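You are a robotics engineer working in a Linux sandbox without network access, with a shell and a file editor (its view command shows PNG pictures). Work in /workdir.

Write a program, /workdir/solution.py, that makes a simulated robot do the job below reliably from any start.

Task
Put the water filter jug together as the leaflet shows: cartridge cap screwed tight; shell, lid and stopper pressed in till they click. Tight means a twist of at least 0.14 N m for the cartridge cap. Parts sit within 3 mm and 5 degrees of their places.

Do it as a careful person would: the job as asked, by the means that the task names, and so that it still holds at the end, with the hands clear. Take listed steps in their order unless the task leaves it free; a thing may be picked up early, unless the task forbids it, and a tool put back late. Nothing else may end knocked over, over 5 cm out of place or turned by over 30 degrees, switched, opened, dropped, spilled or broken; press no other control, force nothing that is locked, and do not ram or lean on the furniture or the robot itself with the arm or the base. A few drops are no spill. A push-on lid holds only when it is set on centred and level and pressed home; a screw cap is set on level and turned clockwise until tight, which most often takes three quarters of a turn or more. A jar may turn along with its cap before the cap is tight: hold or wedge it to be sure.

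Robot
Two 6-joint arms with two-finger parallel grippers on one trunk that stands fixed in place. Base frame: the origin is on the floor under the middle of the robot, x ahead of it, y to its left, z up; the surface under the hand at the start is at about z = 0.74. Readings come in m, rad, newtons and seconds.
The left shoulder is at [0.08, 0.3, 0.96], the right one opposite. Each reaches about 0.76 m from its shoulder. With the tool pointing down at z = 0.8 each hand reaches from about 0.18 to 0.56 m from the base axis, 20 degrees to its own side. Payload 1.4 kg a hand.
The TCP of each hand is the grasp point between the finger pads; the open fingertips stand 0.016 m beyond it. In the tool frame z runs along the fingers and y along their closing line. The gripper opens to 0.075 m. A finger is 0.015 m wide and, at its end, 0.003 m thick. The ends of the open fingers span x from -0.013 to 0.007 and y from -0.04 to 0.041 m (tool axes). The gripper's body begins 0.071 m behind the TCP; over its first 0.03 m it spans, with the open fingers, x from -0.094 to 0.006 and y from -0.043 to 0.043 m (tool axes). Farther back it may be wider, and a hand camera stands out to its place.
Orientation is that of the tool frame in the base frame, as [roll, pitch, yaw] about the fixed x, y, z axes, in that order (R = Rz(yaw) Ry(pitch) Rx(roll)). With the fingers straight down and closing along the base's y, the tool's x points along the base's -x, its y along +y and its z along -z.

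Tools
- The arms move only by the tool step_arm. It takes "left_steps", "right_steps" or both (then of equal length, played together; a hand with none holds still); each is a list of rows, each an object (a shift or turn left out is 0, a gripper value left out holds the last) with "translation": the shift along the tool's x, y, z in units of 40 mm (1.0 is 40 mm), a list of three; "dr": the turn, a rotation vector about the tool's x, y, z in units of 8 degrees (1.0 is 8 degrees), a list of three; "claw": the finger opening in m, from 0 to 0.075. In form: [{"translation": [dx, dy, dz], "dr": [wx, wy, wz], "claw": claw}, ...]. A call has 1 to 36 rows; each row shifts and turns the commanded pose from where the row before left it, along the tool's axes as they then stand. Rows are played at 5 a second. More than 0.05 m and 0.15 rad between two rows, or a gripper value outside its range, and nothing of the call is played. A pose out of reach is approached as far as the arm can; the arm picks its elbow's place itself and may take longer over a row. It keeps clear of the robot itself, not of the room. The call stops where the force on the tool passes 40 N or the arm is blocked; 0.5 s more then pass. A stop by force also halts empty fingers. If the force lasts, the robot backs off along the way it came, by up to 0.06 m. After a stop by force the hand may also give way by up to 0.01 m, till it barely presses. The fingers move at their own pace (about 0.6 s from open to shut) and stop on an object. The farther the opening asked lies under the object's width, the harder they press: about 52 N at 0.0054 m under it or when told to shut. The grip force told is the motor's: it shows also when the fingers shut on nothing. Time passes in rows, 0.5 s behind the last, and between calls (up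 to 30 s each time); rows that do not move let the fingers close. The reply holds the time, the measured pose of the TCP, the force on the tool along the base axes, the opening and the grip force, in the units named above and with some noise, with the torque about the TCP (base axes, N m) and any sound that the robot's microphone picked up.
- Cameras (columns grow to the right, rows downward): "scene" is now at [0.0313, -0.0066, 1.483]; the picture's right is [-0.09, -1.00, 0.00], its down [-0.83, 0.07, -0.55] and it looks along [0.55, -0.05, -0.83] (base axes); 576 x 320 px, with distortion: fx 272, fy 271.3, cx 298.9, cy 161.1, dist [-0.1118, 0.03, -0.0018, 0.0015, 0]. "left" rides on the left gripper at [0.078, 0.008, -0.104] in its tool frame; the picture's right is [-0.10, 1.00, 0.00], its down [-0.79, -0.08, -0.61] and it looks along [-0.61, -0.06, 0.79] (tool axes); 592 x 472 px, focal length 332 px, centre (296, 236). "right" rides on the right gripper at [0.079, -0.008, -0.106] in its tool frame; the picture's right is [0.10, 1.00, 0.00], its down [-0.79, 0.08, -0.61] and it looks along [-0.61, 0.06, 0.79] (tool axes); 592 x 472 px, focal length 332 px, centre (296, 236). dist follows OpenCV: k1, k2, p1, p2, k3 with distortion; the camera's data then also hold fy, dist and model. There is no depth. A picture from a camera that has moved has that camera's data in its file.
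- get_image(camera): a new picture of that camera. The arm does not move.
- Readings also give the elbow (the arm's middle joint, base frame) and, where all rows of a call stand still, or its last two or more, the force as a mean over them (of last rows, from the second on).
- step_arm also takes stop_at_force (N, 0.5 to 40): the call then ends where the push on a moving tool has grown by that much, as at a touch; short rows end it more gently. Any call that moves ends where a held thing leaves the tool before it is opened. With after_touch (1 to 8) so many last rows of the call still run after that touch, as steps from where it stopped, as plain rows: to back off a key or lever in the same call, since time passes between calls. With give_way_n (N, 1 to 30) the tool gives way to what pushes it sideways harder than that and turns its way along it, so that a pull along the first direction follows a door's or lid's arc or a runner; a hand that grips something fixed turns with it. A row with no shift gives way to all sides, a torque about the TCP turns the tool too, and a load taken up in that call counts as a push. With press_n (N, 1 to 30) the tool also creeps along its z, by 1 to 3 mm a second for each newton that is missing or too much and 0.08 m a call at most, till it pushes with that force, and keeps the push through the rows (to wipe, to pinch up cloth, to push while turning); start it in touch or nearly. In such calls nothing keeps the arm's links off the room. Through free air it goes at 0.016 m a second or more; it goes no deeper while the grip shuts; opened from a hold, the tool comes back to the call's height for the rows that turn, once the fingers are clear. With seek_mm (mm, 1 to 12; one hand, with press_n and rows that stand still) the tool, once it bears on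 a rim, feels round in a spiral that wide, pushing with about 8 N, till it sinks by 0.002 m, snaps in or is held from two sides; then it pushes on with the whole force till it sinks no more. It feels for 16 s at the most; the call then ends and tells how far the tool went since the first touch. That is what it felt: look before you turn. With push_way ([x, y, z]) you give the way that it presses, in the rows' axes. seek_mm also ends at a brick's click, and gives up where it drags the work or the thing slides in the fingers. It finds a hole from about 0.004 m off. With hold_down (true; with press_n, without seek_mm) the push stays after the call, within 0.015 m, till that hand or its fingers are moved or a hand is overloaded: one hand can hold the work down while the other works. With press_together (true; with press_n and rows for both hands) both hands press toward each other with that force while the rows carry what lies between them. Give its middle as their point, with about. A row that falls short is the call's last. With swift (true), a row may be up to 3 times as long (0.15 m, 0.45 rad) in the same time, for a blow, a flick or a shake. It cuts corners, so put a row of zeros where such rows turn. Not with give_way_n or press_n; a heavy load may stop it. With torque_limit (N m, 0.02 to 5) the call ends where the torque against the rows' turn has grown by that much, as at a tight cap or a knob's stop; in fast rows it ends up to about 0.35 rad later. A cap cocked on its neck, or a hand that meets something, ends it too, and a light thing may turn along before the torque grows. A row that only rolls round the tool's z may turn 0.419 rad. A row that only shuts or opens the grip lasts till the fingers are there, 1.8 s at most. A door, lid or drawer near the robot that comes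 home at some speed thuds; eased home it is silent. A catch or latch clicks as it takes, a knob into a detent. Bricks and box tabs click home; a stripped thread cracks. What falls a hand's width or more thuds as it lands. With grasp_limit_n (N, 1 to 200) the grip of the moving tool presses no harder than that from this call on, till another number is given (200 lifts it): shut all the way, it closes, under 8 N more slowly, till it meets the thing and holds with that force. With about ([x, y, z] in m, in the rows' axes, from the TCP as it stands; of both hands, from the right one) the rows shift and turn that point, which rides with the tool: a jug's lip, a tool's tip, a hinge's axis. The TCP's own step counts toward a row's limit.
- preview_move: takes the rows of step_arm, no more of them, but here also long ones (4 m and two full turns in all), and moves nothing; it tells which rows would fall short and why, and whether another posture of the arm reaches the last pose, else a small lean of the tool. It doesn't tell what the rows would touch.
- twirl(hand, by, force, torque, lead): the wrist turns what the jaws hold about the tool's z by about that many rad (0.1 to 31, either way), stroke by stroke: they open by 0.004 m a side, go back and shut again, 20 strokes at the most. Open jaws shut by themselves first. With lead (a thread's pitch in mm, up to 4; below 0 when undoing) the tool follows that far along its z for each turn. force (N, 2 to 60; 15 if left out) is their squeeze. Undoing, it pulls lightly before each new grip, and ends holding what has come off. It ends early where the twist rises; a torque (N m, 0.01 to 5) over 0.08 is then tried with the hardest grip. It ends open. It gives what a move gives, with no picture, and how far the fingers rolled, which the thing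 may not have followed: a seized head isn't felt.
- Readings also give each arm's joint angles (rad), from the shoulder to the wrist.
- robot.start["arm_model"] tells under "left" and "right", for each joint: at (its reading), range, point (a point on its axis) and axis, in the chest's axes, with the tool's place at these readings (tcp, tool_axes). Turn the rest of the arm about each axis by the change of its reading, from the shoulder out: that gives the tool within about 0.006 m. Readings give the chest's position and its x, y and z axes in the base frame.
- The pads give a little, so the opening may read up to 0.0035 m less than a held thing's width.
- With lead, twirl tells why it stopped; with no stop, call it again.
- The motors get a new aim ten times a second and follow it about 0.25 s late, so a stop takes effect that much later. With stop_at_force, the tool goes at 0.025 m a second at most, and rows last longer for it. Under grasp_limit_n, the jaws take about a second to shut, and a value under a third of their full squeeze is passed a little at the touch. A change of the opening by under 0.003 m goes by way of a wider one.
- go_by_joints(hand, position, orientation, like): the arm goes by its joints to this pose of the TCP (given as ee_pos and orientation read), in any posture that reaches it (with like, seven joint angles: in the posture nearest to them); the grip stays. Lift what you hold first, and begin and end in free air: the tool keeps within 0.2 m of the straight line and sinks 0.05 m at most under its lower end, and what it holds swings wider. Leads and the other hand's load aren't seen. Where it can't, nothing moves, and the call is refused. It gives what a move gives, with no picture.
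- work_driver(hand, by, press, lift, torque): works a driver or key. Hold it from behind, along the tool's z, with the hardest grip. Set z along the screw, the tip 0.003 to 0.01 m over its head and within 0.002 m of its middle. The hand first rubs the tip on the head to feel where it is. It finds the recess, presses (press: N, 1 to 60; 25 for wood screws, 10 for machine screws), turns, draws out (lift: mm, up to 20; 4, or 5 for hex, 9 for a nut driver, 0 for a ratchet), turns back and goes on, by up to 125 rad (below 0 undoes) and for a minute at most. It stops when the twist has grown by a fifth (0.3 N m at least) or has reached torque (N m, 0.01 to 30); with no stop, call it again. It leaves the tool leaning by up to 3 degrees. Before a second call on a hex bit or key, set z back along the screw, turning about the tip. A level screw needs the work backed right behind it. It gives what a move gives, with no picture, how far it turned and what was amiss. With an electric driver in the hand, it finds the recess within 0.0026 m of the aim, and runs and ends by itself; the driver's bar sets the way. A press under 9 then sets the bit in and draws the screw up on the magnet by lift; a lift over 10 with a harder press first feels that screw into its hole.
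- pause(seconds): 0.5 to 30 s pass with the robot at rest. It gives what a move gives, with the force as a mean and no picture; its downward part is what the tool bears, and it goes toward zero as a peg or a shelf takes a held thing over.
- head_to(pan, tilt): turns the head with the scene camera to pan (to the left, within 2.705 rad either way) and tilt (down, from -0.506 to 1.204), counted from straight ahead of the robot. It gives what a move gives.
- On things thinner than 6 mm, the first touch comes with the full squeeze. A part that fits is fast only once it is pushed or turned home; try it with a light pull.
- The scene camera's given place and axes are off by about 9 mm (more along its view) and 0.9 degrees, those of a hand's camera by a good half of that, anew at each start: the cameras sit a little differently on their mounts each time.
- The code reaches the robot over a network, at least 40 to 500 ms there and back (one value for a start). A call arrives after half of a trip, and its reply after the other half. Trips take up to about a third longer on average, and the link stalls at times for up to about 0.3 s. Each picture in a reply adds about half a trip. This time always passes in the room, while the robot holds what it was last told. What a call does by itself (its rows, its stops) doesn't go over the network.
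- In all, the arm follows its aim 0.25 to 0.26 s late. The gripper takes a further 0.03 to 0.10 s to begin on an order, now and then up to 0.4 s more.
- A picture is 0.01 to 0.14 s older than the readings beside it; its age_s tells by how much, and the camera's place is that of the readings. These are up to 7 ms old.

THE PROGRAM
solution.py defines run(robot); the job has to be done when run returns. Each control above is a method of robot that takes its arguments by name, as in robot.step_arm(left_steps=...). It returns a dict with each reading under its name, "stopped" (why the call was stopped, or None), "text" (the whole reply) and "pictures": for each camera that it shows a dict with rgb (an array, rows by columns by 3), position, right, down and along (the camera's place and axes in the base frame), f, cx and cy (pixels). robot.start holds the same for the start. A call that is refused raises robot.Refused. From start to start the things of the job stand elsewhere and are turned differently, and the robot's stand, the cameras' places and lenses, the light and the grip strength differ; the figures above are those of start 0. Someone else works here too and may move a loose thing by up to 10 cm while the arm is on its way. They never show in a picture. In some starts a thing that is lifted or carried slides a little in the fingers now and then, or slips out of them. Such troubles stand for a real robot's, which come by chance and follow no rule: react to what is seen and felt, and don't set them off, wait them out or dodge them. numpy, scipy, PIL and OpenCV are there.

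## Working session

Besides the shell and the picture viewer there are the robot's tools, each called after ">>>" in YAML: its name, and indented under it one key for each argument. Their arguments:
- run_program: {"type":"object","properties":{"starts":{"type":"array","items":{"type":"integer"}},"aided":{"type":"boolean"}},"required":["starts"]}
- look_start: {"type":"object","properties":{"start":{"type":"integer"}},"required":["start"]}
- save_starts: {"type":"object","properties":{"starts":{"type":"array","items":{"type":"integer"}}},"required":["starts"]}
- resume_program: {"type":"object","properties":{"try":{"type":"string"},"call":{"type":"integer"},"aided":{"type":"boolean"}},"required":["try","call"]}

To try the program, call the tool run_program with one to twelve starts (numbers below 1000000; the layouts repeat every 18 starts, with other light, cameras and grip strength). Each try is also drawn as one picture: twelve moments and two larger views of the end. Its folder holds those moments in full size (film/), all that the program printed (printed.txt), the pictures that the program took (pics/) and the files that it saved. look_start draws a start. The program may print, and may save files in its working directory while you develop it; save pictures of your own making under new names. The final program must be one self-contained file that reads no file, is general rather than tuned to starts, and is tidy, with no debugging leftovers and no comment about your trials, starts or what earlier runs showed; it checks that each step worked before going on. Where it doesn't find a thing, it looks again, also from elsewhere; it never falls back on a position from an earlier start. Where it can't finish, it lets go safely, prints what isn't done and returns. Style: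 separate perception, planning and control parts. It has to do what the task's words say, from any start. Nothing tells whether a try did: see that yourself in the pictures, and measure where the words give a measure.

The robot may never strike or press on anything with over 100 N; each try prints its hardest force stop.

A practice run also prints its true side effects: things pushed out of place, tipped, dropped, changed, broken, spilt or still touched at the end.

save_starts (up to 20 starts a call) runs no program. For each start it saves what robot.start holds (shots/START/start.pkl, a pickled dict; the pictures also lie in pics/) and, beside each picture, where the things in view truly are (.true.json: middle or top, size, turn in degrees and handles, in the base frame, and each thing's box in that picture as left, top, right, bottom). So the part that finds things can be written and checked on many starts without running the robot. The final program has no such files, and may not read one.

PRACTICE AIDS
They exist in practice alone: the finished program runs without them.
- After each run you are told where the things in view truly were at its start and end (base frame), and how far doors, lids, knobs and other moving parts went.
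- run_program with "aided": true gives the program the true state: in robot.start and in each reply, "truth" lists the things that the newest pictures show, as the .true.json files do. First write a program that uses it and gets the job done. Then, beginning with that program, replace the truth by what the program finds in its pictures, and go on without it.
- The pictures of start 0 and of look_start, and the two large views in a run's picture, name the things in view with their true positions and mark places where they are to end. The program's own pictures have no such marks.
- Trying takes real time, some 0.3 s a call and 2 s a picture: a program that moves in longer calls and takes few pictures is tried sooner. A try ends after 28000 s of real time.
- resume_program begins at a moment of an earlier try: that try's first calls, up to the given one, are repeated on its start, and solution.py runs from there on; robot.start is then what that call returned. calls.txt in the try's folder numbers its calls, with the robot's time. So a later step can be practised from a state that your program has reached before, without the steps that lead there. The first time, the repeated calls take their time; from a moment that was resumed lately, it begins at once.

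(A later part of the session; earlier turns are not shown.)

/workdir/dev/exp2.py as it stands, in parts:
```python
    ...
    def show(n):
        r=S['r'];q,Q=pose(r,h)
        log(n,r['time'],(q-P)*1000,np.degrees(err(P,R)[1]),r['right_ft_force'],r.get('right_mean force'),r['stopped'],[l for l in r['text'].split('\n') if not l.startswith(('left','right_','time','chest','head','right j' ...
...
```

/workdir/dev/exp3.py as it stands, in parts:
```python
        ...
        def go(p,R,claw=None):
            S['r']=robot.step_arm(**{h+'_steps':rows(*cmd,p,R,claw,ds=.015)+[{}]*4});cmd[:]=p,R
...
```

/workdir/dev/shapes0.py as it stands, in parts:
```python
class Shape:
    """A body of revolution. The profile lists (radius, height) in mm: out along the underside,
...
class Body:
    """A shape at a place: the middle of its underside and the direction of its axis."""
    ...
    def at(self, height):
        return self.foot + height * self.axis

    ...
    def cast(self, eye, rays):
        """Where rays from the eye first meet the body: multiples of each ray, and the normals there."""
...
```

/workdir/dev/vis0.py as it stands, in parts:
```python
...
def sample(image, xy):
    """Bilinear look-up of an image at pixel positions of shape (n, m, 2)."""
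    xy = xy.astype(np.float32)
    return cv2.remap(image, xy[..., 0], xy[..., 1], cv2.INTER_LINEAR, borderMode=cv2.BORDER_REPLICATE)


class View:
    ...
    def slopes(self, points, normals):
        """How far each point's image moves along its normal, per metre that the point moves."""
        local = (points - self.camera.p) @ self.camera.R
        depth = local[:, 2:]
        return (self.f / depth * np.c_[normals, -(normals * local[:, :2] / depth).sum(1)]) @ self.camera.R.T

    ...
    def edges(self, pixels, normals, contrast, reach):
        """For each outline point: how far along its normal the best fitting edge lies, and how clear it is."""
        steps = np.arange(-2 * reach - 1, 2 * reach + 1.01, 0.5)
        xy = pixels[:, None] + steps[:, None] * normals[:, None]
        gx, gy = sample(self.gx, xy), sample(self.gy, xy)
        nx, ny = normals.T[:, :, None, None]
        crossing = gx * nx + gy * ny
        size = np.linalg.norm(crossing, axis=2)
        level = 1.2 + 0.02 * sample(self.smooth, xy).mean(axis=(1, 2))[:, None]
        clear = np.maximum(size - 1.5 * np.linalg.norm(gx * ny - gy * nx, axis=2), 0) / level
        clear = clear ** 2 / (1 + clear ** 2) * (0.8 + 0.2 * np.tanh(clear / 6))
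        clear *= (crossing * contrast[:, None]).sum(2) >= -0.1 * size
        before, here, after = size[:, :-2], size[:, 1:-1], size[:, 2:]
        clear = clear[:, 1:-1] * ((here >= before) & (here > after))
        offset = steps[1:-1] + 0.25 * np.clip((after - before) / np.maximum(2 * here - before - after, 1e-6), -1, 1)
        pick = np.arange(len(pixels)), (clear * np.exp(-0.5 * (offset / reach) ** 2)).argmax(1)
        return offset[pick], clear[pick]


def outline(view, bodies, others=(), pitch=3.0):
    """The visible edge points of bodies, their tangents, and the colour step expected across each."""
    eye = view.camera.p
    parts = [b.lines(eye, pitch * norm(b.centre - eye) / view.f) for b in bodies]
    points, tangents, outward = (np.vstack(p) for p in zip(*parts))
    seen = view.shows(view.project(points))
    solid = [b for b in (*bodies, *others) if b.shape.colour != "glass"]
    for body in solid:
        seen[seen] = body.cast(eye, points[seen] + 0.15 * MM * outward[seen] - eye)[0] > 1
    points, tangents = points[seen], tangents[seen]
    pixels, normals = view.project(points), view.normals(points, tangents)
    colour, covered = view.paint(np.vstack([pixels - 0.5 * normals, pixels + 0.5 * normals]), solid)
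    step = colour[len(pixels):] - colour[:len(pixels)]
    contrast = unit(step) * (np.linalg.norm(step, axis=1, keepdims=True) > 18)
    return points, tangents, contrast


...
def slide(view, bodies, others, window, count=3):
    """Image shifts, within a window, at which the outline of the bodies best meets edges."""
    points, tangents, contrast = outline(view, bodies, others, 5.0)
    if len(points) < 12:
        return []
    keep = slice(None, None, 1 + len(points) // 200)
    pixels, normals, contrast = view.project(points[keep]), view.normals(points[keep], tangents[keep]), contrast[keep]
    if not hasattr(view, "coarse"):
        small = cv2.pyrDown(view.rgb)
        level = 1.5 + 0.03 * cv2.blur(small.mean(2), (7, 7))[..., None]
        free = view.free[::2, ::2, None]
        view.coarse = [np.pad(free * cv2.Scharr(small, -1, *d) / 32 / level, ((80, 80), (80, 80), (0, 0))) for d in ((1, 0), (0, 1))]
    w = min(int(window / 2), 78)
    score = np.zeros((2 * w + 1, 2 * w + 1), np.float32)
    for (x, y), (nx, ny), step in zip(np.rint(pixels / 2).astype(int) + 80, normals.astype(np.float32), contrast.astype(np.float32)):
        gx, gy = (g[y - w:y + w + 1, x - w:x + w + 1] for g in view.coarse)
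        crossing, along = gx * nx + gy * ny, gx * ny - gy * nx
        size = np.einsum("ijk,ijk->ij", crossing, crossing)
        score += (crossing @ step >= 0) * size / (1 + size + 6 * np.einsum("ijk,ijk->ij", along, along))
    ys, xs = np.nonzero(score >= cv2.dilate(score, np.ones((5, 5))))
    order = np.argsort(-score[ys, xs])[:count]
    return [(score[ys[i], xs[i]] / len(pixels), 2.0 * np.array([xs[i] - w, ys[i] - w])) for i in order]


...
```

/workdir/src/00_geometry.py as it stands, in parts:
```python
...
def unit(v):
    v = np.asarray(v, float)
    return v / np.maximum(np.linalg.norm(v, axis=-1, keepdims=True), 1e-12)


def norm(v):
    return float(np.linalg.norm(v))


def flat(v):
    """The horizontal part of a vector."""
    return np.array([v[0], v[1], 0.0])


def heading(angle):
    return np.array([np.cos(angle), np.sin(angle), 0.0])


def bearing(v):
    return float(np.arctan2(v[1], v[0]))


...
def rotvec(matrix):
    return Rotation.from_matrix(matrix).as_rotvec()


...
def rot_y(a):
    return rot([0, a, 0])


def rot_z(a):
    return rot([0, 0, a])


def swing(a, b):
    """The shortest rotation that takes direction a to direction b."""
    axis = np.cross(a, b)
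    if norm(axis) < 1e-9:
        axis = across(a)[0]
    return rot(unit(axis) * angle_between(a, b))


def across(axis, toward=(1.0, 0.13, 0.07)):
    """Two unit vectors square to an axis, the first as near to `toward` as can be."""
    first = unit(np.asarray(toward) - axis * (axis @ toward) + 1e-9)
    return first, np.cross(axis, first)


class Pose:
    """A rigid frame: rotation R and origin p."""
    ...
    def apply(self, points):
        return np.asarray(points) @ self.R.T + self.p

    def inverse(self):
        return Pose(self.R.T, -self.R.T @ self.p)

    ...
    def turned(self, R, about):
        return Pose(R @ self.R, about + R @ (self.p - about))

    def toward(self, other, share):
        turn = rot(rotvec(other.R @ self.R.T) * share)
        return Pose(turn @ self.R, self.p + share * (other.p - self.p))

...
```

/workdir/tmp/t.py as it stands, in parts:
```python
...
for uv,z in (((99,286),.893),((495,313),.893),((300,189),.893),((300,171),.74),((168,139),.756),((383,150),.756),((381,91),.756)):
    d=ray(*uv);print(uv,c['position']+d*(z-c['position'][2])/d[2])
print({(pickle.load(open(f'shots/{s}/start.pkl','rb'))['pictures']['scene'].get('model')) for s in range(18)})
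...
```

```bash
cd /workdir && { cat <<'E'
# ======================================================================================
# The parts
# ======================================================================================

E
cat dev/shapes0.py; cat <<'E'


class Part(Shape):
    """A shape that is to be fitted, with what it takes to handle it. Lengths are in mm.

    seat, mouth, release: heights over the fitted tank's underside of the part's own underside when it
        is home, of the rim that it has to pass, and of its underside when the fingers let go.
    width, tips, wall: the thickness between the pads, the height on the part down to which the
        fingertips reach, and the radius of the wall if only that is pinched.
    lean: the most, in degrees, that the fingers may lean from the axis inside the tank.
    rests: the tilts, in degrees, at which it can lie on a table.
    press: the finger opening with which it is pressed till it clicks."""

    def __init__(self, name, colour, profile, seat, mouth, release, width, tips, lean, wall=0, rests=(0,), press=None):
        super().__init__(name, colour, profile)
        self.seat, self.mouth, self.release = seat * MM, mouth * MM, release * MM
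        self.width, self.tips, self.wall = width * MM, tips * MM, wall * MM
        self.lean, self.rests = lean * DEG, np.array(rests) * DEG
        self.press = None if press is None else press * MM


JUG = Shape("jug", "glass", [(0, 0), (60.2, 0), (64.5, 170), (61.9, 170), (57.2, 4, 0), (0, 4)])
TANK = Part("tank", "white", [(26.4, 0), (53.7, 0), (57.4, 50), (67, 50), (67, 53), (57.5, 53), (58, 72), (55.3, 72),
                              (50.7, 2.5, 0), (26.4, 2.5)],
            seat=0, mouth=50, release=0, width=3, tips=56, wall=56.5, lean=45)
SHELL = Part("cartridge shell", "blue", [(0, 0), (23.2, 0), (25.2, 3, 0), (25.4, 38), (31, 38), (31, 42), (25.3, 42),
                                         (25.3, 75), (22, 75), (22, 3, 0), (0, 3)],
             seat=-35.5, mouth=2.5, release=-24, width=50.6, tips=57, lean=38, rests=(0, 81), press=43)
BLOCK = Part("carbon block", "black", [(0, 0.4), (20.7, 0.4), (21, 2, 0), (21, 60, 0), (20.7, 61.6), (0, 61.6)],
             seat=-32.5, mouth=39.5, release=-1, width=42, tips=44, lean=45, rests=(0, 90))
SCREEN = Part("screen", "white", [(0, 0), (21, 0), (21, 2), (5.7, 2), (5.7, 18, 0), (5, 19.5), (0, 19.5)],
              seat=29.5, mouth=39.5, release=30, width=11.4, tips=6, lean=45)
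CAP = Part("cartridge cap", "white", [(0, 0), (29.5, 0), (29.5, 26), (0, 26)],
           seat=27, mouth=39.5, release=30, width=59, tips=10, lean=36)
LID = Part("lid", "blue", [(18.5, 10), (52.7, 7, 0), (52.7, 0), (54.7, 0), (54.7, 8.5), (60, 8.5), (60, 11), (42, 13.5, 0),
                           (21.9, 15.2), (21.9, 28), (18.5, 28)],
           seat=63.5, mouth=72, release=64, width=43.8, tips=17, lean=45, press=36)
STOPPER = Part("stopper", "white", [(0, 0), (16.5, 0), (16.5, 9.8), (22, 9.8), (21.8, 12.3), (8.8, 12.7), (8.8, 27, 0),
                                    (8.3, 28.6), (0, 28.6)],
               seat=81.5, mouth=91.5, release=82, width=17.6, tips=15.5, lean=45, press=0)
PARTS = (TANK, SHELL, BLOCK, SCREEN, CAP, LID, STOPPER)  # in the leaflet's order
TANK_OVER_JUG = 0.120

TABLE_Z = 0.74
BOARD_SIZE = np.array([0.22, 0.66, 0.016])
BOARD_Z = TABLE_Z + BOARD_SIZE[2]


E
} > src/10_parts.py
cat > src/20_vision.py <<'E'
# ======================================================================================
# Perception: fitting outlines to pictures
# ======================================================================================

PAINT = {"white": (200, 202, 200), "blue": (55, 105, 185), "black": (40, 40, 42)}
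GROUND_PAINT = (125.0, 95.0, 60.0)
# One finger's outline as its hand's camera sees it, in tool axes, y counted from the pad.
FINGER = MM * np.array([(3.2, 25.2, -60.2), (5.6, 23.3, -49.4), (5.5, 7.5, -11.4), (5.3, 2.6, 16.3),
                        (3.9, 0.3, 16.8), (-8.6, -0.4, 12.9), (-55.4, 2.5, -40.2)])


def sample(image, xy):
    """Bilinear look-up of an image at pixel positions of shape (n, m, 2)."""
    xy = xy.astype(np.float32)
    return cv2.remap(image, xy[..., 0], xy[..., 1], cv2.INTER_LINEAR, borderMode=cv2.BORDER_REPLICATE)


def camera_of(picture):
    axes = np.c_[picture["right"], picture["down"], picture["along"]]
    return Pose(Rotation.from_matrix(axes).as_matrix(), picture["position"])


def finger_outlines(opening):
    return [(FINGER + [0, opening / 2, 0]) * [1, side, 1] for side in (1, -1)]


class View:
    """A picture freed of distortion, with its camera's frame."""

    def __init__(self, picture, camera=None, zoom=1):
        self.camera = camera or camera_of(picture)
        self.f = zoom * float(picture["f"])
        self.middle = zoom * np.array([picture["cx"], picture["cy"]]) - 0.5
        self.rgb = np.asarray(picture["rgb"], np.float32)
        if "dist" in picture:
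            lens = np.array([[picture["f"], 0, picture["cx"] - 0.5], [0, picture["fy"], picture["cy"] - 0.5], [0, 0, 1]])
            ideal = np.array([[self.f, 0, self.middle[0]], [0, self.f, self.middle[1]], [0, 0, 1]])
            size = (zoom * self.rgb.shape[1], zoom * self.rgb.shape[0])
            maps = cv2.initUndistortRectifyMap(lens, np.array(picture["dist"], float), None, ideal, size, cv2.CV_32FC1)
            self.rgb = cv2.remap(self.rgb, *maps, cv2.INTER_CUBIC, borderMode=cv2.BORDER_REPLICATE).clip(0, 255)
        elif zoom != 1:
            self.rgb = cv2.resize(self.rgb, None, fx=zoom, fy=zoom, interpolation=cv2.INTER_CUBIC).clip(0, 255)
        self.smooth = cv2.GaussianBlur(self.rgb, (0, 0), 0.6)
        self.gx = cv2.Scharr(self.smooth, -1, 1, 0) / 32
        self.gy = cv2.Scharr(self.smooth, -1, 0, 1) / 32
        self.free = np.zeros(self.rgb.shape[:2], np.uint8)
        self.free[3:-3, 3:-3] = 1
        self._coarse = None

    def project(self, points):
        local = (np.asarray(points) - self.camera.p) @ self.camera.R
        return self.middle + self.f * local[..., :2] / np.maximum(local[..., 2:], 0.005)

    def rays(self, pixels):
        xy = (np.asarray(pixels, float) - self.middle) / self.f
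        return np.concatenate([xy, np.ones_like(xy[..., :1])], -1) @ self.camera.R.T

    def on_level(self, pixels, z):
        """The points at height z that these pixels show."""
        rays = self.rays(pixels)
        return self.camera.p + rays * (z - self.camera.p[2]) / np.minimum(rays[..., 2:], -1e-3)

    def shows(self, pixels):
        x, y = np.rint(pixels).astype(int).T
        return self.free[np.clip(y, 0, len(self.free) - 1), np.clip(x, 0, self.free.shape[1] - 1)] > 0

    def cover(self, points, margin=3):
        """Leaves out the area that a polygon in space hides."""
        polygon = [np.rint(self.project(points)).astype(np.int32)]
        cv2.fillPoly(self.free, polygon, 0)
        cv2.polylines(self.free, polygon, True, 0, 2 * margin + 1)

    def cover_gripper(self, tool, opening):
        for finger in finger_outlines(opening):
            self.cover(tool.apply(finger))
        self.cover(tool.apply([(5 * MM, y, z) for y, z in ((-0.1, -0.057), (0.1, -0.057), (0.1, -0.1), (-0.1, -0.1))]))

    def normals(self, points, tangents):
        along = unit(self.project(points + 1e-4 * tangents) - self.project(points))
        return along[:, ::-1] * [1, -1]

    def slopes(self, points, normals):
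        """How far each point's image moves along its normal, per metre that the point moves."""
        local = (points - self.camera.p) @ self.camera.R
        depth = local[:, 2:]
        return (self.f / depth * np.c_[normals, -(normals * local[:, :2] / depth).sum(1)]) @ self.camera.R.T

    def paint(self, pixels, bodies):
        """The colours that the bodies, lit from above, should have at these pixels."""
        rays = self.rays(pixels)
        depth, colour = np.full(len(rays), np.inf), np.tile(GROUND_PAINT, (len(rays), 1))
        for body in bodies:
            t, normal = body.cast(self.camera.p, rays)
            nearer = t < depth
            depth[nearer] = t[nearer]
            colour[nearer] = (0.6 + 0.4 * normal[nearer, 2:]) * PAINT[body.shape.colour]
        return colour

    def edges(self, pixels, normals, contrast, reach):
        """For each outline point: how far along its normal the best fitting edge lies, and how clear it is."""
        steps = np.arange(-2 * reach - 1, 2 * reach + 1.01, 0.5)
        xy = pixels[:, None] + steps[:, None] * normals[:, None]
        gx, gy = sample(self.gx, xy), sample(self.gy, xy)
        nx, ny = normals.T[:, :, None, None].astype(np.float32)
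        crossing, along = gx * nx + gy * ny, gx * ny - gy * nx
        size = np.sqrt(np.einsum("ijk,ijk->ij", crossing, crossing))
        level = 1.2 + 0.02 * sample(self.smooth, xy[:, ::3]).mean(axis=(1, 2))[:, None]
        clear = np.maximum(size - 1.5 * np.sqrt(np.einsum("ijk,ijk->ij", along, along)), 0) / level
        clear = clear ** 2 / (1 + clear ** 2) * (0.8 + 0.2 * np.tanh(clear / 6))
        clear *= np.einsum("ijk,ik->ij", crossing, contrast.astype(np.float32)) >= -0.1 * size
        before, here, after = size[:, :-2], size[:, 1:-1], size[:, 2:]
        clear = clear[:, 1:-1] * ((here >= before) & (here > after))
        offset = steps[1:-1] + 0.25 * np.clip((after - before) / np.maximum(2 * here - before - after, 1e-6), -1, 1)
        pick = np.arange(len(pixels)), (clear * np.exp(-0.5 * (offset / reach) ** 2)).argmax(1)
        return offset[pick], clear[pick]

    def coarse(self):
        """Colour gradients at half size, scaled by the brightness around them, in a blank frame."""
        if self._coarse is None:
            small = cv2.pyrDown(self.rgb)
            scale = self.free[::2, ::2, None] / (48 + cv2.blur(small.mean(2), (7, 7))[..., None])
            self._coarse = [np.pad(scale * cv2.Scharr(small, -1, *d), ((80, 80), (80, 80), (0, 0))) for d in ((1, 0), (0, 1))]
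        return self._coarse


def outline(view, bodies, others=(), pitch=3.0):
    """The visible edge points of bodies, their tangents, and the colour step expected across each."""
    eye = view.camera.p
    lines = [b.lines(eye, pitch * norm(b.centre - eye) / view.f) for b in bodies]
    points, tangents, outward = (np.vstack(column) for column in zip(*lines))
    seen = view.shows(view.project(points))
    solid = [b for b in (*bodies, *others) if b.shape.colour in PAINT]
    for body in solid:
        seen[seen] = body.cast(eye, points[seen] + 0.15 * MM * outward[seen] - eye)[0] > 1
    points, tangents = points[seen], tangents[seen]
    pixels, normals = view.project(points), view.normals(points, tangents)
    colour = view.paint(np.vstack([pixels - 0.5 * normals, pixels + 0.5 * normals]), solid)
    step = colour[len(pixels):] - colour[:len(pixels)]
    return points, tangents, unit(step) * (np.linalg.norm(step, axis=1, keepdims=True) > 18)


def robust_step(jacobian, offset, clear, reach, stiffness, so_far):
    """One step of a reweighted least-squares fit to edges under a prior. Also gives each point's agreement."""
    step = np.zeros(len(so_far))
    for _ in range(4):
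        weighted = jacobian.T * (clear / (1 + ((offset - jacobian @ step) / (0.5 * reach)) ** 2) ** 1.5)
        step = np.linalg.solve(weighted @ jacobian + stiffness, weighted @ offset - stiffness @ so_far)
    return step, clear * np.exp(-0.5 * ((offset - jacobian @ step) / 0.8) ** 2)


def refine(view, bodies, others=(), reaches=(4, 3, 2, 1.5, 1, 1), place_sd=0.03, axis_sd=0.1):
    """Moves bodies as one until their outline lies on the picture's edges. Gives the match, 0 to 1, and them."""
    pivot, total, match, moved = bodies[0].centre, np.zeros(6), 0.0, list(bodies)
    stiffness = 4 * np.diag(np.r_[np.ones(3) / np.square(place_sd), np.full(3, axis_sd ** -2)])
    for reach in reaches:
        points, tangents, contrast = outline(view, moved, others)
        if len(points) < 15:
            return 0.0, moved
        normals = view.normals(points, tangents)
        offset, clear = view.edges(view.project(points), normals, contrast, reach)
        slope = view.slopes(points, normals)
        jacobian = np.c_[slope, np.cross(points - moved[0].centre, slope)]
        step, agreement = robust_step(jacobian, offset, clear, reach, stiffness, total)
        total += step
        moved = [b.moved(Pose().turned(rot(total[3:]), pivot).shifted(total[:3])) for b in bodies]
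        match = float(agreement.sum() / (len(agreement) + 5))
    return match, moved


def slide(view, bodies, others, window, count=3):
    """Slides the bodies' outline over a window of the picture. Gives the best scores with the bodies moved there."""
    points, tangents, contrast = outline(view, bodies, others, 5.0)
    if len(points) < 12:
        return []
    keep = slice(None, None, 1 + len(points) // 160)
    cells = np.rint(view.project(points[keep]) / 2).astype(int) + 80
    normals = view.normals(points[keep], tangents[keep])
    half = int(np.clip(window / 2, 2, 78))
    score = np.zeros((2 * half + 1, 2 * half + 1), np.float32)
    for (x, y), (nx, ny), step in zip(cells, normals.astype(np.float32), contrast[keep].astype(np.float32)):
        gx, gy = (g[y - half:y + half + 1, x - half:x + half + 1] for g in view.coarse())
        crossing, along = gx * nx + gy * ny, gx * ny - gy * nx
        size = np.einsum("ijk,ijk->ij", crossing, crossing)
        score += (crossing @ step >= 0) * size / (1 + size + 6 * np.einsum("ijk,ijk->ij", along, along))
    ys, xs = np.nonzero(score >= cv2.dilate(score, np.ones((5, 5))))
    eye, centre, found = view.camera.p, bodies[0].centre, []
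    for i in np.argsort(-score[ys, xs])[:count]:
        ray = view.rays(view.project(centre) + 2.0 * np.array([xs[i] - half, ys[i] - half]))
        shift = ray * ((centre - eye) @ view.camera.R[:, 2]) + eye - centre
        found.append((float(score[ys[i], xs[i]]) / (len(cells) + 3), [b.shifted(shift) for b in bodies]))
    return found


def best_first(scored):
    return sorted(scored, key=lambda entry: -entry[0])


def locate(view, bodies, others=(), radius=0.015, axis_sd=0.1):
    """Finds bodies, as one, within a radius of where they are expected. Gives the match and them."""
    sight = bodies[0].centre - view.camera.p
    steps = int(np.clip(radius / (0.03 * norm(sight)), 1, 4))
    trials = []
    for depth in np.linspace(-0.8, 0.8, 2 * steps + 1) * radius:
        trials += slide(view, [b.shifted(unit(sight) * depth) for b in bodies], others, view.f * radius / norm(sight))
    starts = [bodies] + [moved for _, moved in best_first(trials)[:4]]
    match, found = best_first(refine(view, start, others, axis_sd=axis_sd) for start in starts)[0]
    return refine(view, found, others, (1.5, 1, 1), axis_sd=axis_sd) if match > 0 else (match, found)


def calibrate_mount(shots, stated):
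    """Where a hand's camera truly sits in the tool frame, from (picture, opening) pairs that show the fingers."""
    views = [View(picture) for picture, _ in shots]
    models = []
    for _, opening in shots:
        rows = [(a + s * (b - a), side * unit(b - a))
                for side, finger in zip((1, -1), finger_outlines(opening))
                for a, b, count in zip(finger, finger[1:], (6, 24, 10, 2, 5, 24))
                for s in (np.arange(count) + 1.5) / (count + 2)]
        models.append([np.array(column) for column in zip(*rows)])
    stiffness = np.diag([0.004 ** -2] * 3 + [0.006 ** -2] * 3)

    def fit(error, reaches):
        for reach in reaches:
            terms = []
            for view, (points, tangents) in zip(views, models):
                view.camera = Pose(rot(error[3:]) @ stated.R, stated.p + error[:3])
                pixels, normals = view.project(points), view.normals(points, tangents)
                offset, clear = view.edges(pixels, normals, np.full((len(points), 3), -0.58), reach)
                slope = view.slopes(points, normals)
                terms.append((-np.c_[slope, np.cross(points - view.camera.p, slope)], offset, clear * view.shows(pixels)))
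            step, agreement = robust_step(*map(np.concatenate, zip(*terms)), reach, stiffness, error)
            error = error + step
        return float(agreement.mean()), error

    starts = [np.r_[stated.R @ shift, 0, 0, 0] for shift in 0.008 * np.vstack([np.zeros(3), np.eye(3), -np.eye(3)])]
    _, error = best_first(fit(start, (12, 10, 8, 6, 4, 3, 2)) for start in starts)[0]
    match, error = fit(error, (2, 1.5, 1, 1, 1))
    return match, Pose(rot(error[3:]) @ stated.R, stated.p + error[:3])


E
cat > src/40_kinematics.py <<'E'
# ======================================================================================
# Planning: the arm's kinematics
# ======================================================================================

SIDES = {"left": 1, "right": -1}
POINTING_DOWN = np.diag([-1.0, 1.0, -1.0])
UPPER_ARM, FOREARM, FOREARM_BEND = 0.264, np.hypot(0.245, 0.06), np.arctan2(0.06, 0.245)
WRIST_LINK, WRIST_IN_TOOL = 0.074, np.array([-0.044, 0, -0.1663])
# Joints: base turn, shoulder, elbow, wrist pitch, wrist sway, wrist roll.
JOINT_LOW = np.array([-1.9, -1.2, FOREARM_BEND + 0.25, -1.536, -1.536, -2.059])
JOINT_HIGH = np.array([1.9, 2.059, 2.9, 1.536, 1.536, 2.059])
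JOINT_STIFFNESS = np.array([80.0, 80, 80, 10, 10, 10])
MAX_OPENING = 0.075


def arm_base(hand):
    return np.array([0.06, 0.3 * SIDES[hand], 0.96])


def tool_axes(yaw, lean):
    """The fingers point down, leaning toward the direction yaw; the camera is on the other side."""
    return rot_z(yaw) @ rot_y(-lean) @ POINTING_DOWN


def solve_joints(hand, R, p):
    """Joint angles for tool poses (n, 3, 3), (n, 3), and how far each posture is from the nearest limit."""
    wrist = p + R @ WRIST_IN_TOOL - arm_base(hand)
    base = np.arctan2(wrist[:, 1], wrist[:, 0])
    M = Rotation.from_rotvec(-base[:, None] * UP).as_matrix() @ R @ POINTING_DOWN
    pitch = np.arctan2(M[:, 0, 2], M[:, 2, 2])
    out = np.hypot(wrist[:, 0], wrist[:, 1]) - 0.02 + WRIST_LINK * np.sin(pitch)
    up = wrist[:, 2] + WRIST_LINK * np.cos(pitch)
    bend = np.arccos(np.clip((out ** 2 + up ** 2 - UPPER_ARM ** 2 - FOREARM ** 2) / (2 * UPPER_ARM * FOREARM), -1, 1))
    shoulder = np.arctan2(out, up) - np.arctan2(FOREARM * np.sin(bend), UPPER_ARM + FOREARM * np.cos(bend))
    elbow = bend + FOREARM_BEND
    joints = np.c_[base, shoulder, elbow, np.pi + pitch - shoulder - elbow,
                   -np.arcsin(M[:, 1, 2].clip(-1, 1)), np.arctan2(M[:, 1, 0], M[:, 1, 1])]
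    return joints, np.minimum(joints - JOINT_LOW, JOINT_HIGH - joints).min(1)


def joints_at(hand, pose):
    return solve_joints(hand, pose.R[None], pose.p[None])[0][0]


def slack_at(hand, pose):
    return float(solve_joints(hand, pose.R[None], pose.p[None])[1][0])


def place_links(hand, joints):
    """For postures (n, 6): the tool's axes and place, and the places of the elbow and the forearm's end."""
    base, shoulder, elbow, wrist, sway, roll = joints.T
    outward = np.c_[np.cos(base), np.sin(base), 0 * base]

    def link(length, angle):
        return length * (np.sin(angle)[:, None] * outward + np.cos(angle)[:, None] * UP)

    at_elbow = arm_base(hand) + 0.02 * outward + link(UPPER_ARM, shoulder)
    at_forearm = at_elbow + link(FOREARM, shoulder + elbow - FOREARM_BEND)
    pitch = shoulder + elbow + wrist
    turn = Rotation.from_euler("ZYX", np.c_[base, pitch - np.pi, sway]) * Rotation.from_rotvec(roll[:, None] * UP)
    R = turn.as_matrix() @ POINTING_DOWN
    return R, at_forearm + link(WRIST_LINK, pitch) - R @ WRIST_IN_TOOL, at_elbow, at_forearm


def poses_at(hand, joints):
    return [Pose(R, p) for R, p in zip(*place_links(hand, np.atleast_2d(joints))[:2])]


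def pushing_aim(hand, pose, force, point):
    """What to command so that the soft joints, held at a pose, push with a force at a point, without torque."""
    joints = joints_at(hand, pose)
    local = pose.inverse().apply(point)
    here, *nudged = (p.apply(local) for p in poses_at(hand, joints + 1e-5 * np.eye(7, 6, -1)))
    torques = (np.array(nudged) - here) @ force / 1e-5
    return poses_at(hand, joints + torques / JOINT_STIFFNESS)[0]


E
cat > src/50_planning.py <<'E'
# ======================================================================================
# Planning: grasps, regrasps and paths
# ======================================================================================

PINCH = MM * np.array([-2.0, 0, 8])  # the point between the pads that a part's axis passes through
TIP_CORNERS = MM * np.array([(5.0, 0, 16.5), (-9, 0, 14)])
HEADINGS = np.arange(0, 360, 10) * DEG
REGRASP_COST = 3.0
STROKE = 30 * DEG  # the least that the hand must swing to either side to screw the cap on


def hand_balls(opening):
    """Balls that cover a hand, in tool axes: x, y, z, radius, and the room wanted around each."""
    half = opening / 2 / MM
    balls = [(x, side * (half + y), z, radius, room) for side in (1, -1) for x, y, z, radius, room in (
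        (3, 1.5, 14.5, 2, 4), (-7, 1.5, 12, 2, 4), (2, 3, 0, 3.5, 6), (-16, 3, 0, 3.5, 6), (0, 5, -15, 5.5, 10),
        (-27, 5, -15, 5.5, 10), (-3, 9, -33, 9, 15), (-38, 9, -33, 9, 15), (-7, 13, -57, 13, 20), (-35, 13, -57, 13, 20),
        (-62, 13, -59, 13, 20))]
    balls += [(x, y, -82, 16, 20) for x in (-80, -44, -9) for y in (-32, 0, 32)]
    balls += [(-44, 0, -120, 34, 20), (-44, 0, -166, 48, 20), (25, 0, -102, 10, 20), (55, 0, -106, 10, 20), (84, 0, -112, 25, 20)]
    return MM * np.array(balls, float)


def load_balls(held):
    """Balls that cover a part in the hand."""
    radius = min(held.shape.height / 2, 0.02)
    e1, e2 = across(held.axis)
    return np.array([(*(held.at(h) + (held.shape.radius - radius) * (np.cos(a) * e1 + np.sin(a) * e2)), 1.15 * radius, 0.02)
                     for h in (radius, held.shape.height - radius) for a in np.arange(8) * np.pi / 4])


def opening_for(part):
    return min(MAX_OPENING, part.width + 0.03)


def grasp(part, lean, side=1):
    """The part as it lies in the tool frame when the fingers hold it, leaning from its axis."""
    axis = -np.array([np.sin(lean), 0, np.cos(lean)])
    height = part.tips + ((PINCH - TIP_CORNERS) @ axis).max()
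    return Body(part, PINCH - height * axis + [0, side * part.wall, 0], axis)


def touch(part, lean):
    """The part as it lies in the tool frame when the fingertips rest on its top."""
    axis = -np.array([np.sin(lean), 0, np.cos(lean)])
    return Body(part, TIP_CORNERS[0] - part.height * axis, axis)


def lean_of(held):
    return float(np.arctan2(-held.axis[0], -held.axis[2]))


def carrying(pose, held, body):
    """The tool pose nearest to a given one at which a held part coincides with a body."""
    R = swing(pose.R @ held.axis, body.axis) @ pose.R
    return Pose(R, body.foot - R @ held.foot)


def all_round(held, body):
    """The tool poses, all round a body's axis, at which a held part coincides with it."""
    R = Rotation.from_rotvec(HEADINGS[:, None] * body.axis).as_matrix() @ swing(held.axis, body.axis)
    return R, body.foot - R @ held.foot


def backing(R):
    """The way along which a hand comes to a part on the table and leaves it."""
    return unit(UP - R[..., 2])


def turned_over(body):
    return Body(body.shape, body.top, -body.axis)


class Planner:
    def __init__(self, scene):
        self.scene = scene

    def room(self, hand, joints, opening, held=None, ignore=(), beside=None):
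        """For each posture: the least clearance of the arm, as a share of the clearance wanted."""
        centres, radius, wanted = self.arm_balls(hand, joints, opening, held)
        distance = self.scene.distance(centres.reshape(-1, 3), ignore).reshape(centres.shape[:2])
        if beside is not None:
            for centre, size in zip(*beside):
                distance = np.minimum(distance, np.linalg.norm(centres - centre, axis=2) - size)
        return ((distance - radius) / wanted).min(1)

    @staticmethod
    def arm_balls(hand, joints, opening, held=None):
        R, p, elbow, forearm = place_links(hand, joints)
        balls = hand_balls(opening) if held is None else np.vstack([hand_balls(opening), load_balls(held)])
        shares = np.linspace(0, 1, 5)[:, None]
        centres = np.concatenate([p[:, None] + balls[:, :3] @ R.transpose(0, 2, 1),
                                  elbow[:, None] + shares * (forearm - elbow)[:, None]], axis=1)
        return centres, np.r_[balls[:, 3], np.full(5, 0.05)], np.r_[balls[:, 4], np.full(5, 0.02)]

    def cost(self, hand, R, p, opening, shifts, ignore):
        """How awkward tool poses are: infinite if, with their shifts and small corrections, they can't be taken."""
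        joints, slack = solve_joints(hand, R, p)
        cost = np.full(len(p), np.inf)
        good = np.flatnonzero(slack > 0.03)
        if not len(good):
            return cost
        R, p, slack = R[good], p[good], slack[good]
        room = self.room(hand, joints[good], opening, ignore=ignore)
        sideways = unit(np.cross(UP, p - arm_base(hand)))
        for shift in shifts:
            shifted, more = solve_joints(hand, R, p + np.broadcast_to(shift, (len(cost), 3))[good])
            slack = np.minimum(slack, more)
            room = np.minimum(room, self.room(hand, shifted, opening, ignore=ignore))
        for nod in (4 * DEG, -4 * DEG):
            slack = np.minimum(slack, solve_joints(hand, Rotation.from_rotvec(nod * sideways).as_matrix() @ R, p)[1])
        strain = 2 * np.exp(-slack.clip(0) / 0.12) + 6 * np.exp(-2.2 * room.clip(0)) + 0.12 * (joints[good, 4:] ** 2).sum(1)
        cost[good] = np.where((slack > 0.01) & (room > 0.15), strain, np.inf)
        return cost

    @staticmethod
    def cheapest(cost, R, p):
        best = int(np.argmin(cost))
        return float(cost[best]), Pose(R[best], p[best])

    def on_table(self, hand, held, body):
        """The best pose in which to take a body from the table, or leave it there, with a grasp."""
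        R, p = all_round(held, body)
        cost = self.cost(hand, R, p, opening_for(body.shape), [0.045 * backing(R), 0.04 * UP], [body.shape])
        return self.cheapest(cost + 1.5 * R[:, 2, 1] ** 2, R, p)

    def at_jug(self, hand, held):
        """The best pose in which to let a part go at its place in the jug."""
        part, lean = held.shape, lean_of(held)
        R, p = all_round(held, self.scene.seated(part, part.release))
        rise = max(TANK.height * (part is not TANK), part.mouth) + 0.02 - part.release
        cost = self.cost(hand, R, p, part.width, [rise * UP], [part, JUG])
        if part is CAP:
            turning, span = self.cost(hand, R, p, MAX_OPENING, [], [part, JUG]), round(STROKE / HEADINGS[1])
            cost = cost + 0.5 * np.minimum(np.roll(turning, span) + np.roll(turning, -span), np.roll(turning, 2 * span))
        excess = np.inf if abs(lean) > part.lean + 5 * DEG else 1.5 * (abs(lean - 10 * DEG) / (part.lean - 10 * DEG)) ** 3
        return self.cheapest(cost + excess, R, p)

    def pressing(self, hand, part, force):
        """The best lean and pose in which to push on a fitted part."""
        options = []
        for lean in np.arange(10, 46, 5) * DEG:
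            body, held = self.scene.seated(part), touch(part, lean)
            R, p = all_round(held, body)
            cost, pose = self.cheapest(self.cost(hand, R, p, part.press, [0.06 * UP], [part, JUG]), R, p)
            if np.isfinite(cost):
                slack = slack_at(hand, pushing_aim(hand, pose, -force * UP, body.top))
                options.append((cost + 3 * np.exp(-slack / 0.15) + 2 * lean, held, pose))
        return min(options, key=lambda option: option[0], default=(np.inf, None, None))

    def resting_places(self, part, tilt):
        """Free places on the board and the table where a part could be set down at a tilt."""
        bodies = []
        for spot in self.scene.free_spots(part, 0.05 if tilt == 0 else 0.08):
            for azimuth in np.arange(0, 360, 30) * DEG if 0 < tilt < 3 else [0]:
                bodies.append(self.scene.lying(part, spot, np.sin(tilt) * heading(azimuth) + np.cos(tilt) * UP))
        return bodies

    def next_move(self, body):
        """How to go on with a part on the table: (hand, grasp, pose to take it in, where to set it down).
        The last is None if it can go straight into the jug. Gives None if there is no way."""
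        part = body.shape
        grasps = [(hand, grasp(part, lean * DEG, side)) for hand in SIDES for side in ((1, -1) if part.wall else (1,))
                  for lean in (-50, -45, -40, -30, -15, 0, 10, 15, 20, 25, 30, 35, 40, 45, 50, 55, 60, 70)]
        picks = [self.on_table(hand, held, body) for hand, held in grasps]
        if part is BLOCK and body.tilt > 45 * DEG:
            picks = [min(pick, self.on_table(hand, held, turned_over(body)), key=lambda option: option[0])
                     for pick, (hand, held) in zip(picks, grasps)]
        to_pick = np.array([cost for cost, _ in picks])
        onward = np.array([self.at_jug(hand, held)[0] for hand, held in grasps])
        stops, places, table = [None] * len(grasps), [], np.zeros((0, len(grasps)))
        for regrasps, tilt in enumerate(part.rests, 1):
            if (to_pick + onward).min() < regrasps * (REGRASP_COST + 2):
                break
            more = self.resting_places(part, tilt)
            places += more
            rows = [[self.on_table(hand, held, place)[0] for hand, held in grasps] for place in more]
            table = np.vstack([table, np.reshape(rows, (-1, len(grasps)))])
            for _ in range(3 if places else 0):
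                via = table + REGRASP_COST + (table + onward).min(1, keepdims=True)
                for g in np.flatnonzero(via.min(0) < onward):
                    onward[g], stops[g] = via[:, g].min(), places[via[:, g].argmin()]
        best = int(np.argmin(to_pick + onward))
        return (*grasps[best], picks[best][1], stops[best]) if np.isfinite(to_pick[best] + onward[best]) else None

    def viewpoint(self, body, hands=SIDES, avoid=()):
        """A hand and a pose from which its camera sees a body well, from another side than the poses to avoid."""
        options = []
        target = body.centre
        top = max(body.foot[2], body.top[2]) + body.shape.radius * np.sin(body.tilt)
        for hand in hands:
            yaw, lean, rise = (a.ravel() for a in np.meshgrid(
                bearing(target - arm_base(hand)) + np.arange(-90, 91, 15) * DEG, np.arange(-10, 41, 10) * DEG, (0.055, 0.09, 0.14)))
            R = np.array([tool_axes(a, b) for a, b in zip(yaw, lean)])
            sight = R @ unit([-0.42, 0, 0.9])
            camera = R @ [0.079, 0, -0.106]
            p = target + sight * ((top + rise + camera[:, 2] - target[2]) / sight[:, 2])[:, None] - camera
            cost = self.cost(hand, R, p, MAX_OPENING, [], []) + 3 * lean.clip(0) ** 2 + 12 * rise
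            line = target + np.linspace(0.1, 0.9, 9)[:, None, None] * (p + camera - target)
            gap = self.scene.distance(line.reshape(-1, 3), [body.shape], ground=False).reshape(9, -1).min(0)
            cost += 2 * np.exp(-gap.clip(-0.01) / 0.012)
            for pose in avoid:
                cost += 4 * np.exp(-np.linalg.norm(p + camera - pose.apply([0.079, 0, -0.106]), axis=1) / 0.06)
            options.append((*self.cheapest(cost, R, p), hand))
        cost, pose, hand = min(options, key=lambda option: option[0])
        return (hand, pose) if np.isfinite(cost) else None

    def path(self, hand, start, goal, opening, held, beside):
        """Postures through which an arm gets from one pose to another, clear of everything; None if there are none."""
        ends = np.array([joints_at(hand, start), joints_at(hand, goal)])
        ignore = [held.shape] if held else []
        room_at_ends = self.room(hand, ends, opening, held, ignore, beside)

        def shortfall(route):
            joints = np.vstack([np.linspace(a, b, 2 + int(np.abs(b - a).max() / 0.035)) for a, b in zip(route, route[1:])])
            away = np.abs(joints[:, None] - ends).max(2)
            wanted = np.minimum(1.2, (room_at_ends - 0.15 + 2.5 * away).min(1))
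            room = self.room(hand, joints, opening, held, ignore, beside, )
            return (wanted - room).max()

        def raised(pose, z, pull):
            outward = flat(pose.p - arm_base(hand))
            p = pose.p - unit(outward) * min(pull, max(0.0, norm(outward) - 0.25)) + max(0.0, z - pose.p[2]) * UP
            trials = [Pose(rot(np.cross(unit(outward), UP) * nod) @ pose.R, p) for nod in np.arange(0, 70, 5) * DEG]
            return next((joints_at(hand, t) for t in trials if slack_at(hand, t) > 0.08), joints_at(hand, pose))

        levels = [(z, pull) for z in (0.86, 0.93, 1.0, 1.06, 1.12) for pull in (0, 0.1, 0.3)]
        firsts = [ends[0]] + [raised(start, *level) for level in levels]
        lasts = [ends[1]] + [raised(goal, *level) for level in levels]
        routes = [np.array([ends[0], a, b, ends[1]]) for a in np.unique(firsts, axis=0) for b in np.unique(lasts, axis=0)]
        routes.sort(key=lambda route: np.linalg.norm(np.diff(route, axis=0), axis=1).sum())
        best, least = None, 0.6
        for route in routes:
            lack = shortfall(route)
            if lack <= 0:
                return route
            if lack < least:
                best, least = route, lack
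        return best


E
cat > src/60_control.py <<'E'
# ======================================================================================
# Control: one arm
# ======================================================================================

class Trouble(Exception):
    """A step did not work."""


class Link:
    """The robot, its latest readings and the sounds that it has heard."""

    def __init__(self, robot):
        self.robot, self.readings, self.heard = robot, dict(robot.start), []

    def call(self, tool, **arguments):
        try:
            reply = getattr(self.robot, tool)(**arguments)
        except self.robot.Refused as refusal:
            raise Trouble(f"the robot refused a move: {refusal}")
        self.readings.update(reply)
        self.heard += [sound for sound in ("click", "thud", "crack") if sound in reply["text"]]
        return reply

    def picture(self, camera):
        return self.call("get_image", camera=camera)["pictures"][camera]


def eased(count):
    """Shares of a way for so many rows, slow at both ends."""
    speed = np.minimum(np.minimum(np.arange(count), np.arange(count)[::-1]) + 1, 3)
    return np.cumsum(speed) / speed.sum()


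class Arm:
    def __init__(self, link, hand):
        self.link, self.hand = link, hand
        self.aim = self.pose  # the commanded pose, which the soft joints trail
        self.held = None  # the part in the fingers, in the tool frame
        self.stated_mount = self.mount = None

    @property
    def pose(self):
        readings = self.link.readings
        return Pose(Rotation.from_euler("xyz", readings[f"{self.hand}_orientation"]).as_matrix(), readings[f"{self.hand}_ee_pos"])

    @property
    def opening(self):
        return float(self.link.readings[f"{self.hand}_grip_width"])

    @property
    def force(self):
        return np.array(self.link.readings[f"{self.hand}_ft_force"], float)

    @property
    def torque(self):
        return np.array(self.link.readings[f"{self.hand}_wrist_torque"], float)

    def play(self, poses, claw=None, **options):
        """Commands poses row by row. Gives why the robot stopped, or None."""
        if min(slack_at(self.hand, pose) for pose in poses) < min(0.0, slack_at(self.hand, self.aim)) - 0.02:
            raise Trouble("the pose is out of reach")
        for first in range(0, len(poses), 36):
            rows = []
            for pose in poses[first:first + 36]:
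                step = self.aim.inverse() @ pose
                rows.append({"translation": (step.p / 0.04).tolist(), "dr": (rotvec(step.R) / (8 * DEG)).tolist()})
                self.aim = pose
            if claw is not None:
                rows[0]["claw"] = float(np.clip(claw, 0, MAX_OPENING))
            stopped = self.link.call("step_arm", **{f"{self.hand}_steps": rows}, **options)["stopped"]
            if stopped:
                self.aim = self.pose
                return stopped
        return None

    def glide(self, poses, claw=None):
        """Commands poses on a way that should be free."""
        stopped = self.play(poses, claw)
        if stopped:
            raise Trouble(f"the arm was stopped ({stopped})")

    def line(self, goal, pace=0.012, claw=None):
        distance, angle = self.aim.gap(goal)
        count = int(np.ceil(max(distance / pace, angle / (5 * pace), 1)))
        self.glide([self.aim.toward(goal, share) for share in eased(count + 2 * (count > 1))], claw)

    def follow(self, route, claw=None):
        """Goes through postures, and checks the commanded pose against the readings at the end."""
        joints = np.vstack([np.linspace(a, b, 25) for a, b in zip(route, route[1:])])
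        poses = poses_at(self.hand, joints)
        pace = (0.025, 0.1) if self.held else (0.036, 0.125)
        length = np.cumsum([0] + [max(np.divide(a.gap(b), pace)) + 1e-9 for a, b in zip(poses, poses[1:])])
        marks = eased(int(length[-1]) + 3) * length[-1]
        self.glide(poses_at(self.hand, np.array([np.interp(marks, length, column) for column in joints.T]).T), claw)
        self.aim = self.aim.toward(self.pose, 0.25 if self.aim.gap(self.pose)[0] < 0.012 else 1)

    def settle(self, goal, tolerance=0.8 * MM, point=np.zeros(3), tries=6):
        """Nudges the command until a point of the tool is, by the readings, where the goal has it."""
        for attempt in range(tries):
            miss, turn = goal.apply(point) - self.pose.apply(point), rotvec(goal.R @ self.pose.R.T)
            crooked = attempt < 2 and norm(turn) > 0.8 * DEG
            if norm(miss * [1, 1, 0.6]) < tolerance and not crooked:
                return
            if norm(miss) > 0.015:
                raise Trouble("something holds the hand back")
            aim = self.aim.turned(rot(0.7 * turn * crooked), self.aim.apply(point))
            self.glide([aim.shifted(0.7 * miss)] * 2)

    def reach(self, goal, tolerance=0.8 * MM, point=np.zeros(3), pace=0.012, claw=None):
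        self.line(goal, pace, claw)
        self.settle(goal, tolerance, point)

    def grip(self, opening):
        """Sets the fingers and waits till they stand."""
        for _ in range(4):
            before = self.opening
            self.play([self.aim] * 2, opening)
            if abs(self.opening - opening) < MM or abs(self.opening - before) < 0.3 * MM:
                return

    def has(self, part):
        """Whether the shut fingers stand as far apart as this part keeps them."""
        return max(part.width - 0.006, 0.0004) < self.opening < part.width + 0.005

    def calibrate(self):
        shots = []
        for opening in (0.035, MAX_OPENING):
            self.grip(opening)
            shots.append((self.link.picture(self.hand), self.opening))
        self.stated_mount = self.pose.inverse() @ camera_of(shots[-1][0])
        match, self.mount = calibrate_mount(shots, self.stated_mount)
        return match

    def look(self):
        """A view from the hand's camera, and the tool's pose that goes with it."""
        picture = self.link.picture(self.hand)
        tool = camera_of(picture) @ self.stated_mount.inverse()
        view = View(picture, tool @ self.mount)
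        view.cover_gripper(tool, self.opening)
        return view, tool


E
```

```text
(no output)
```

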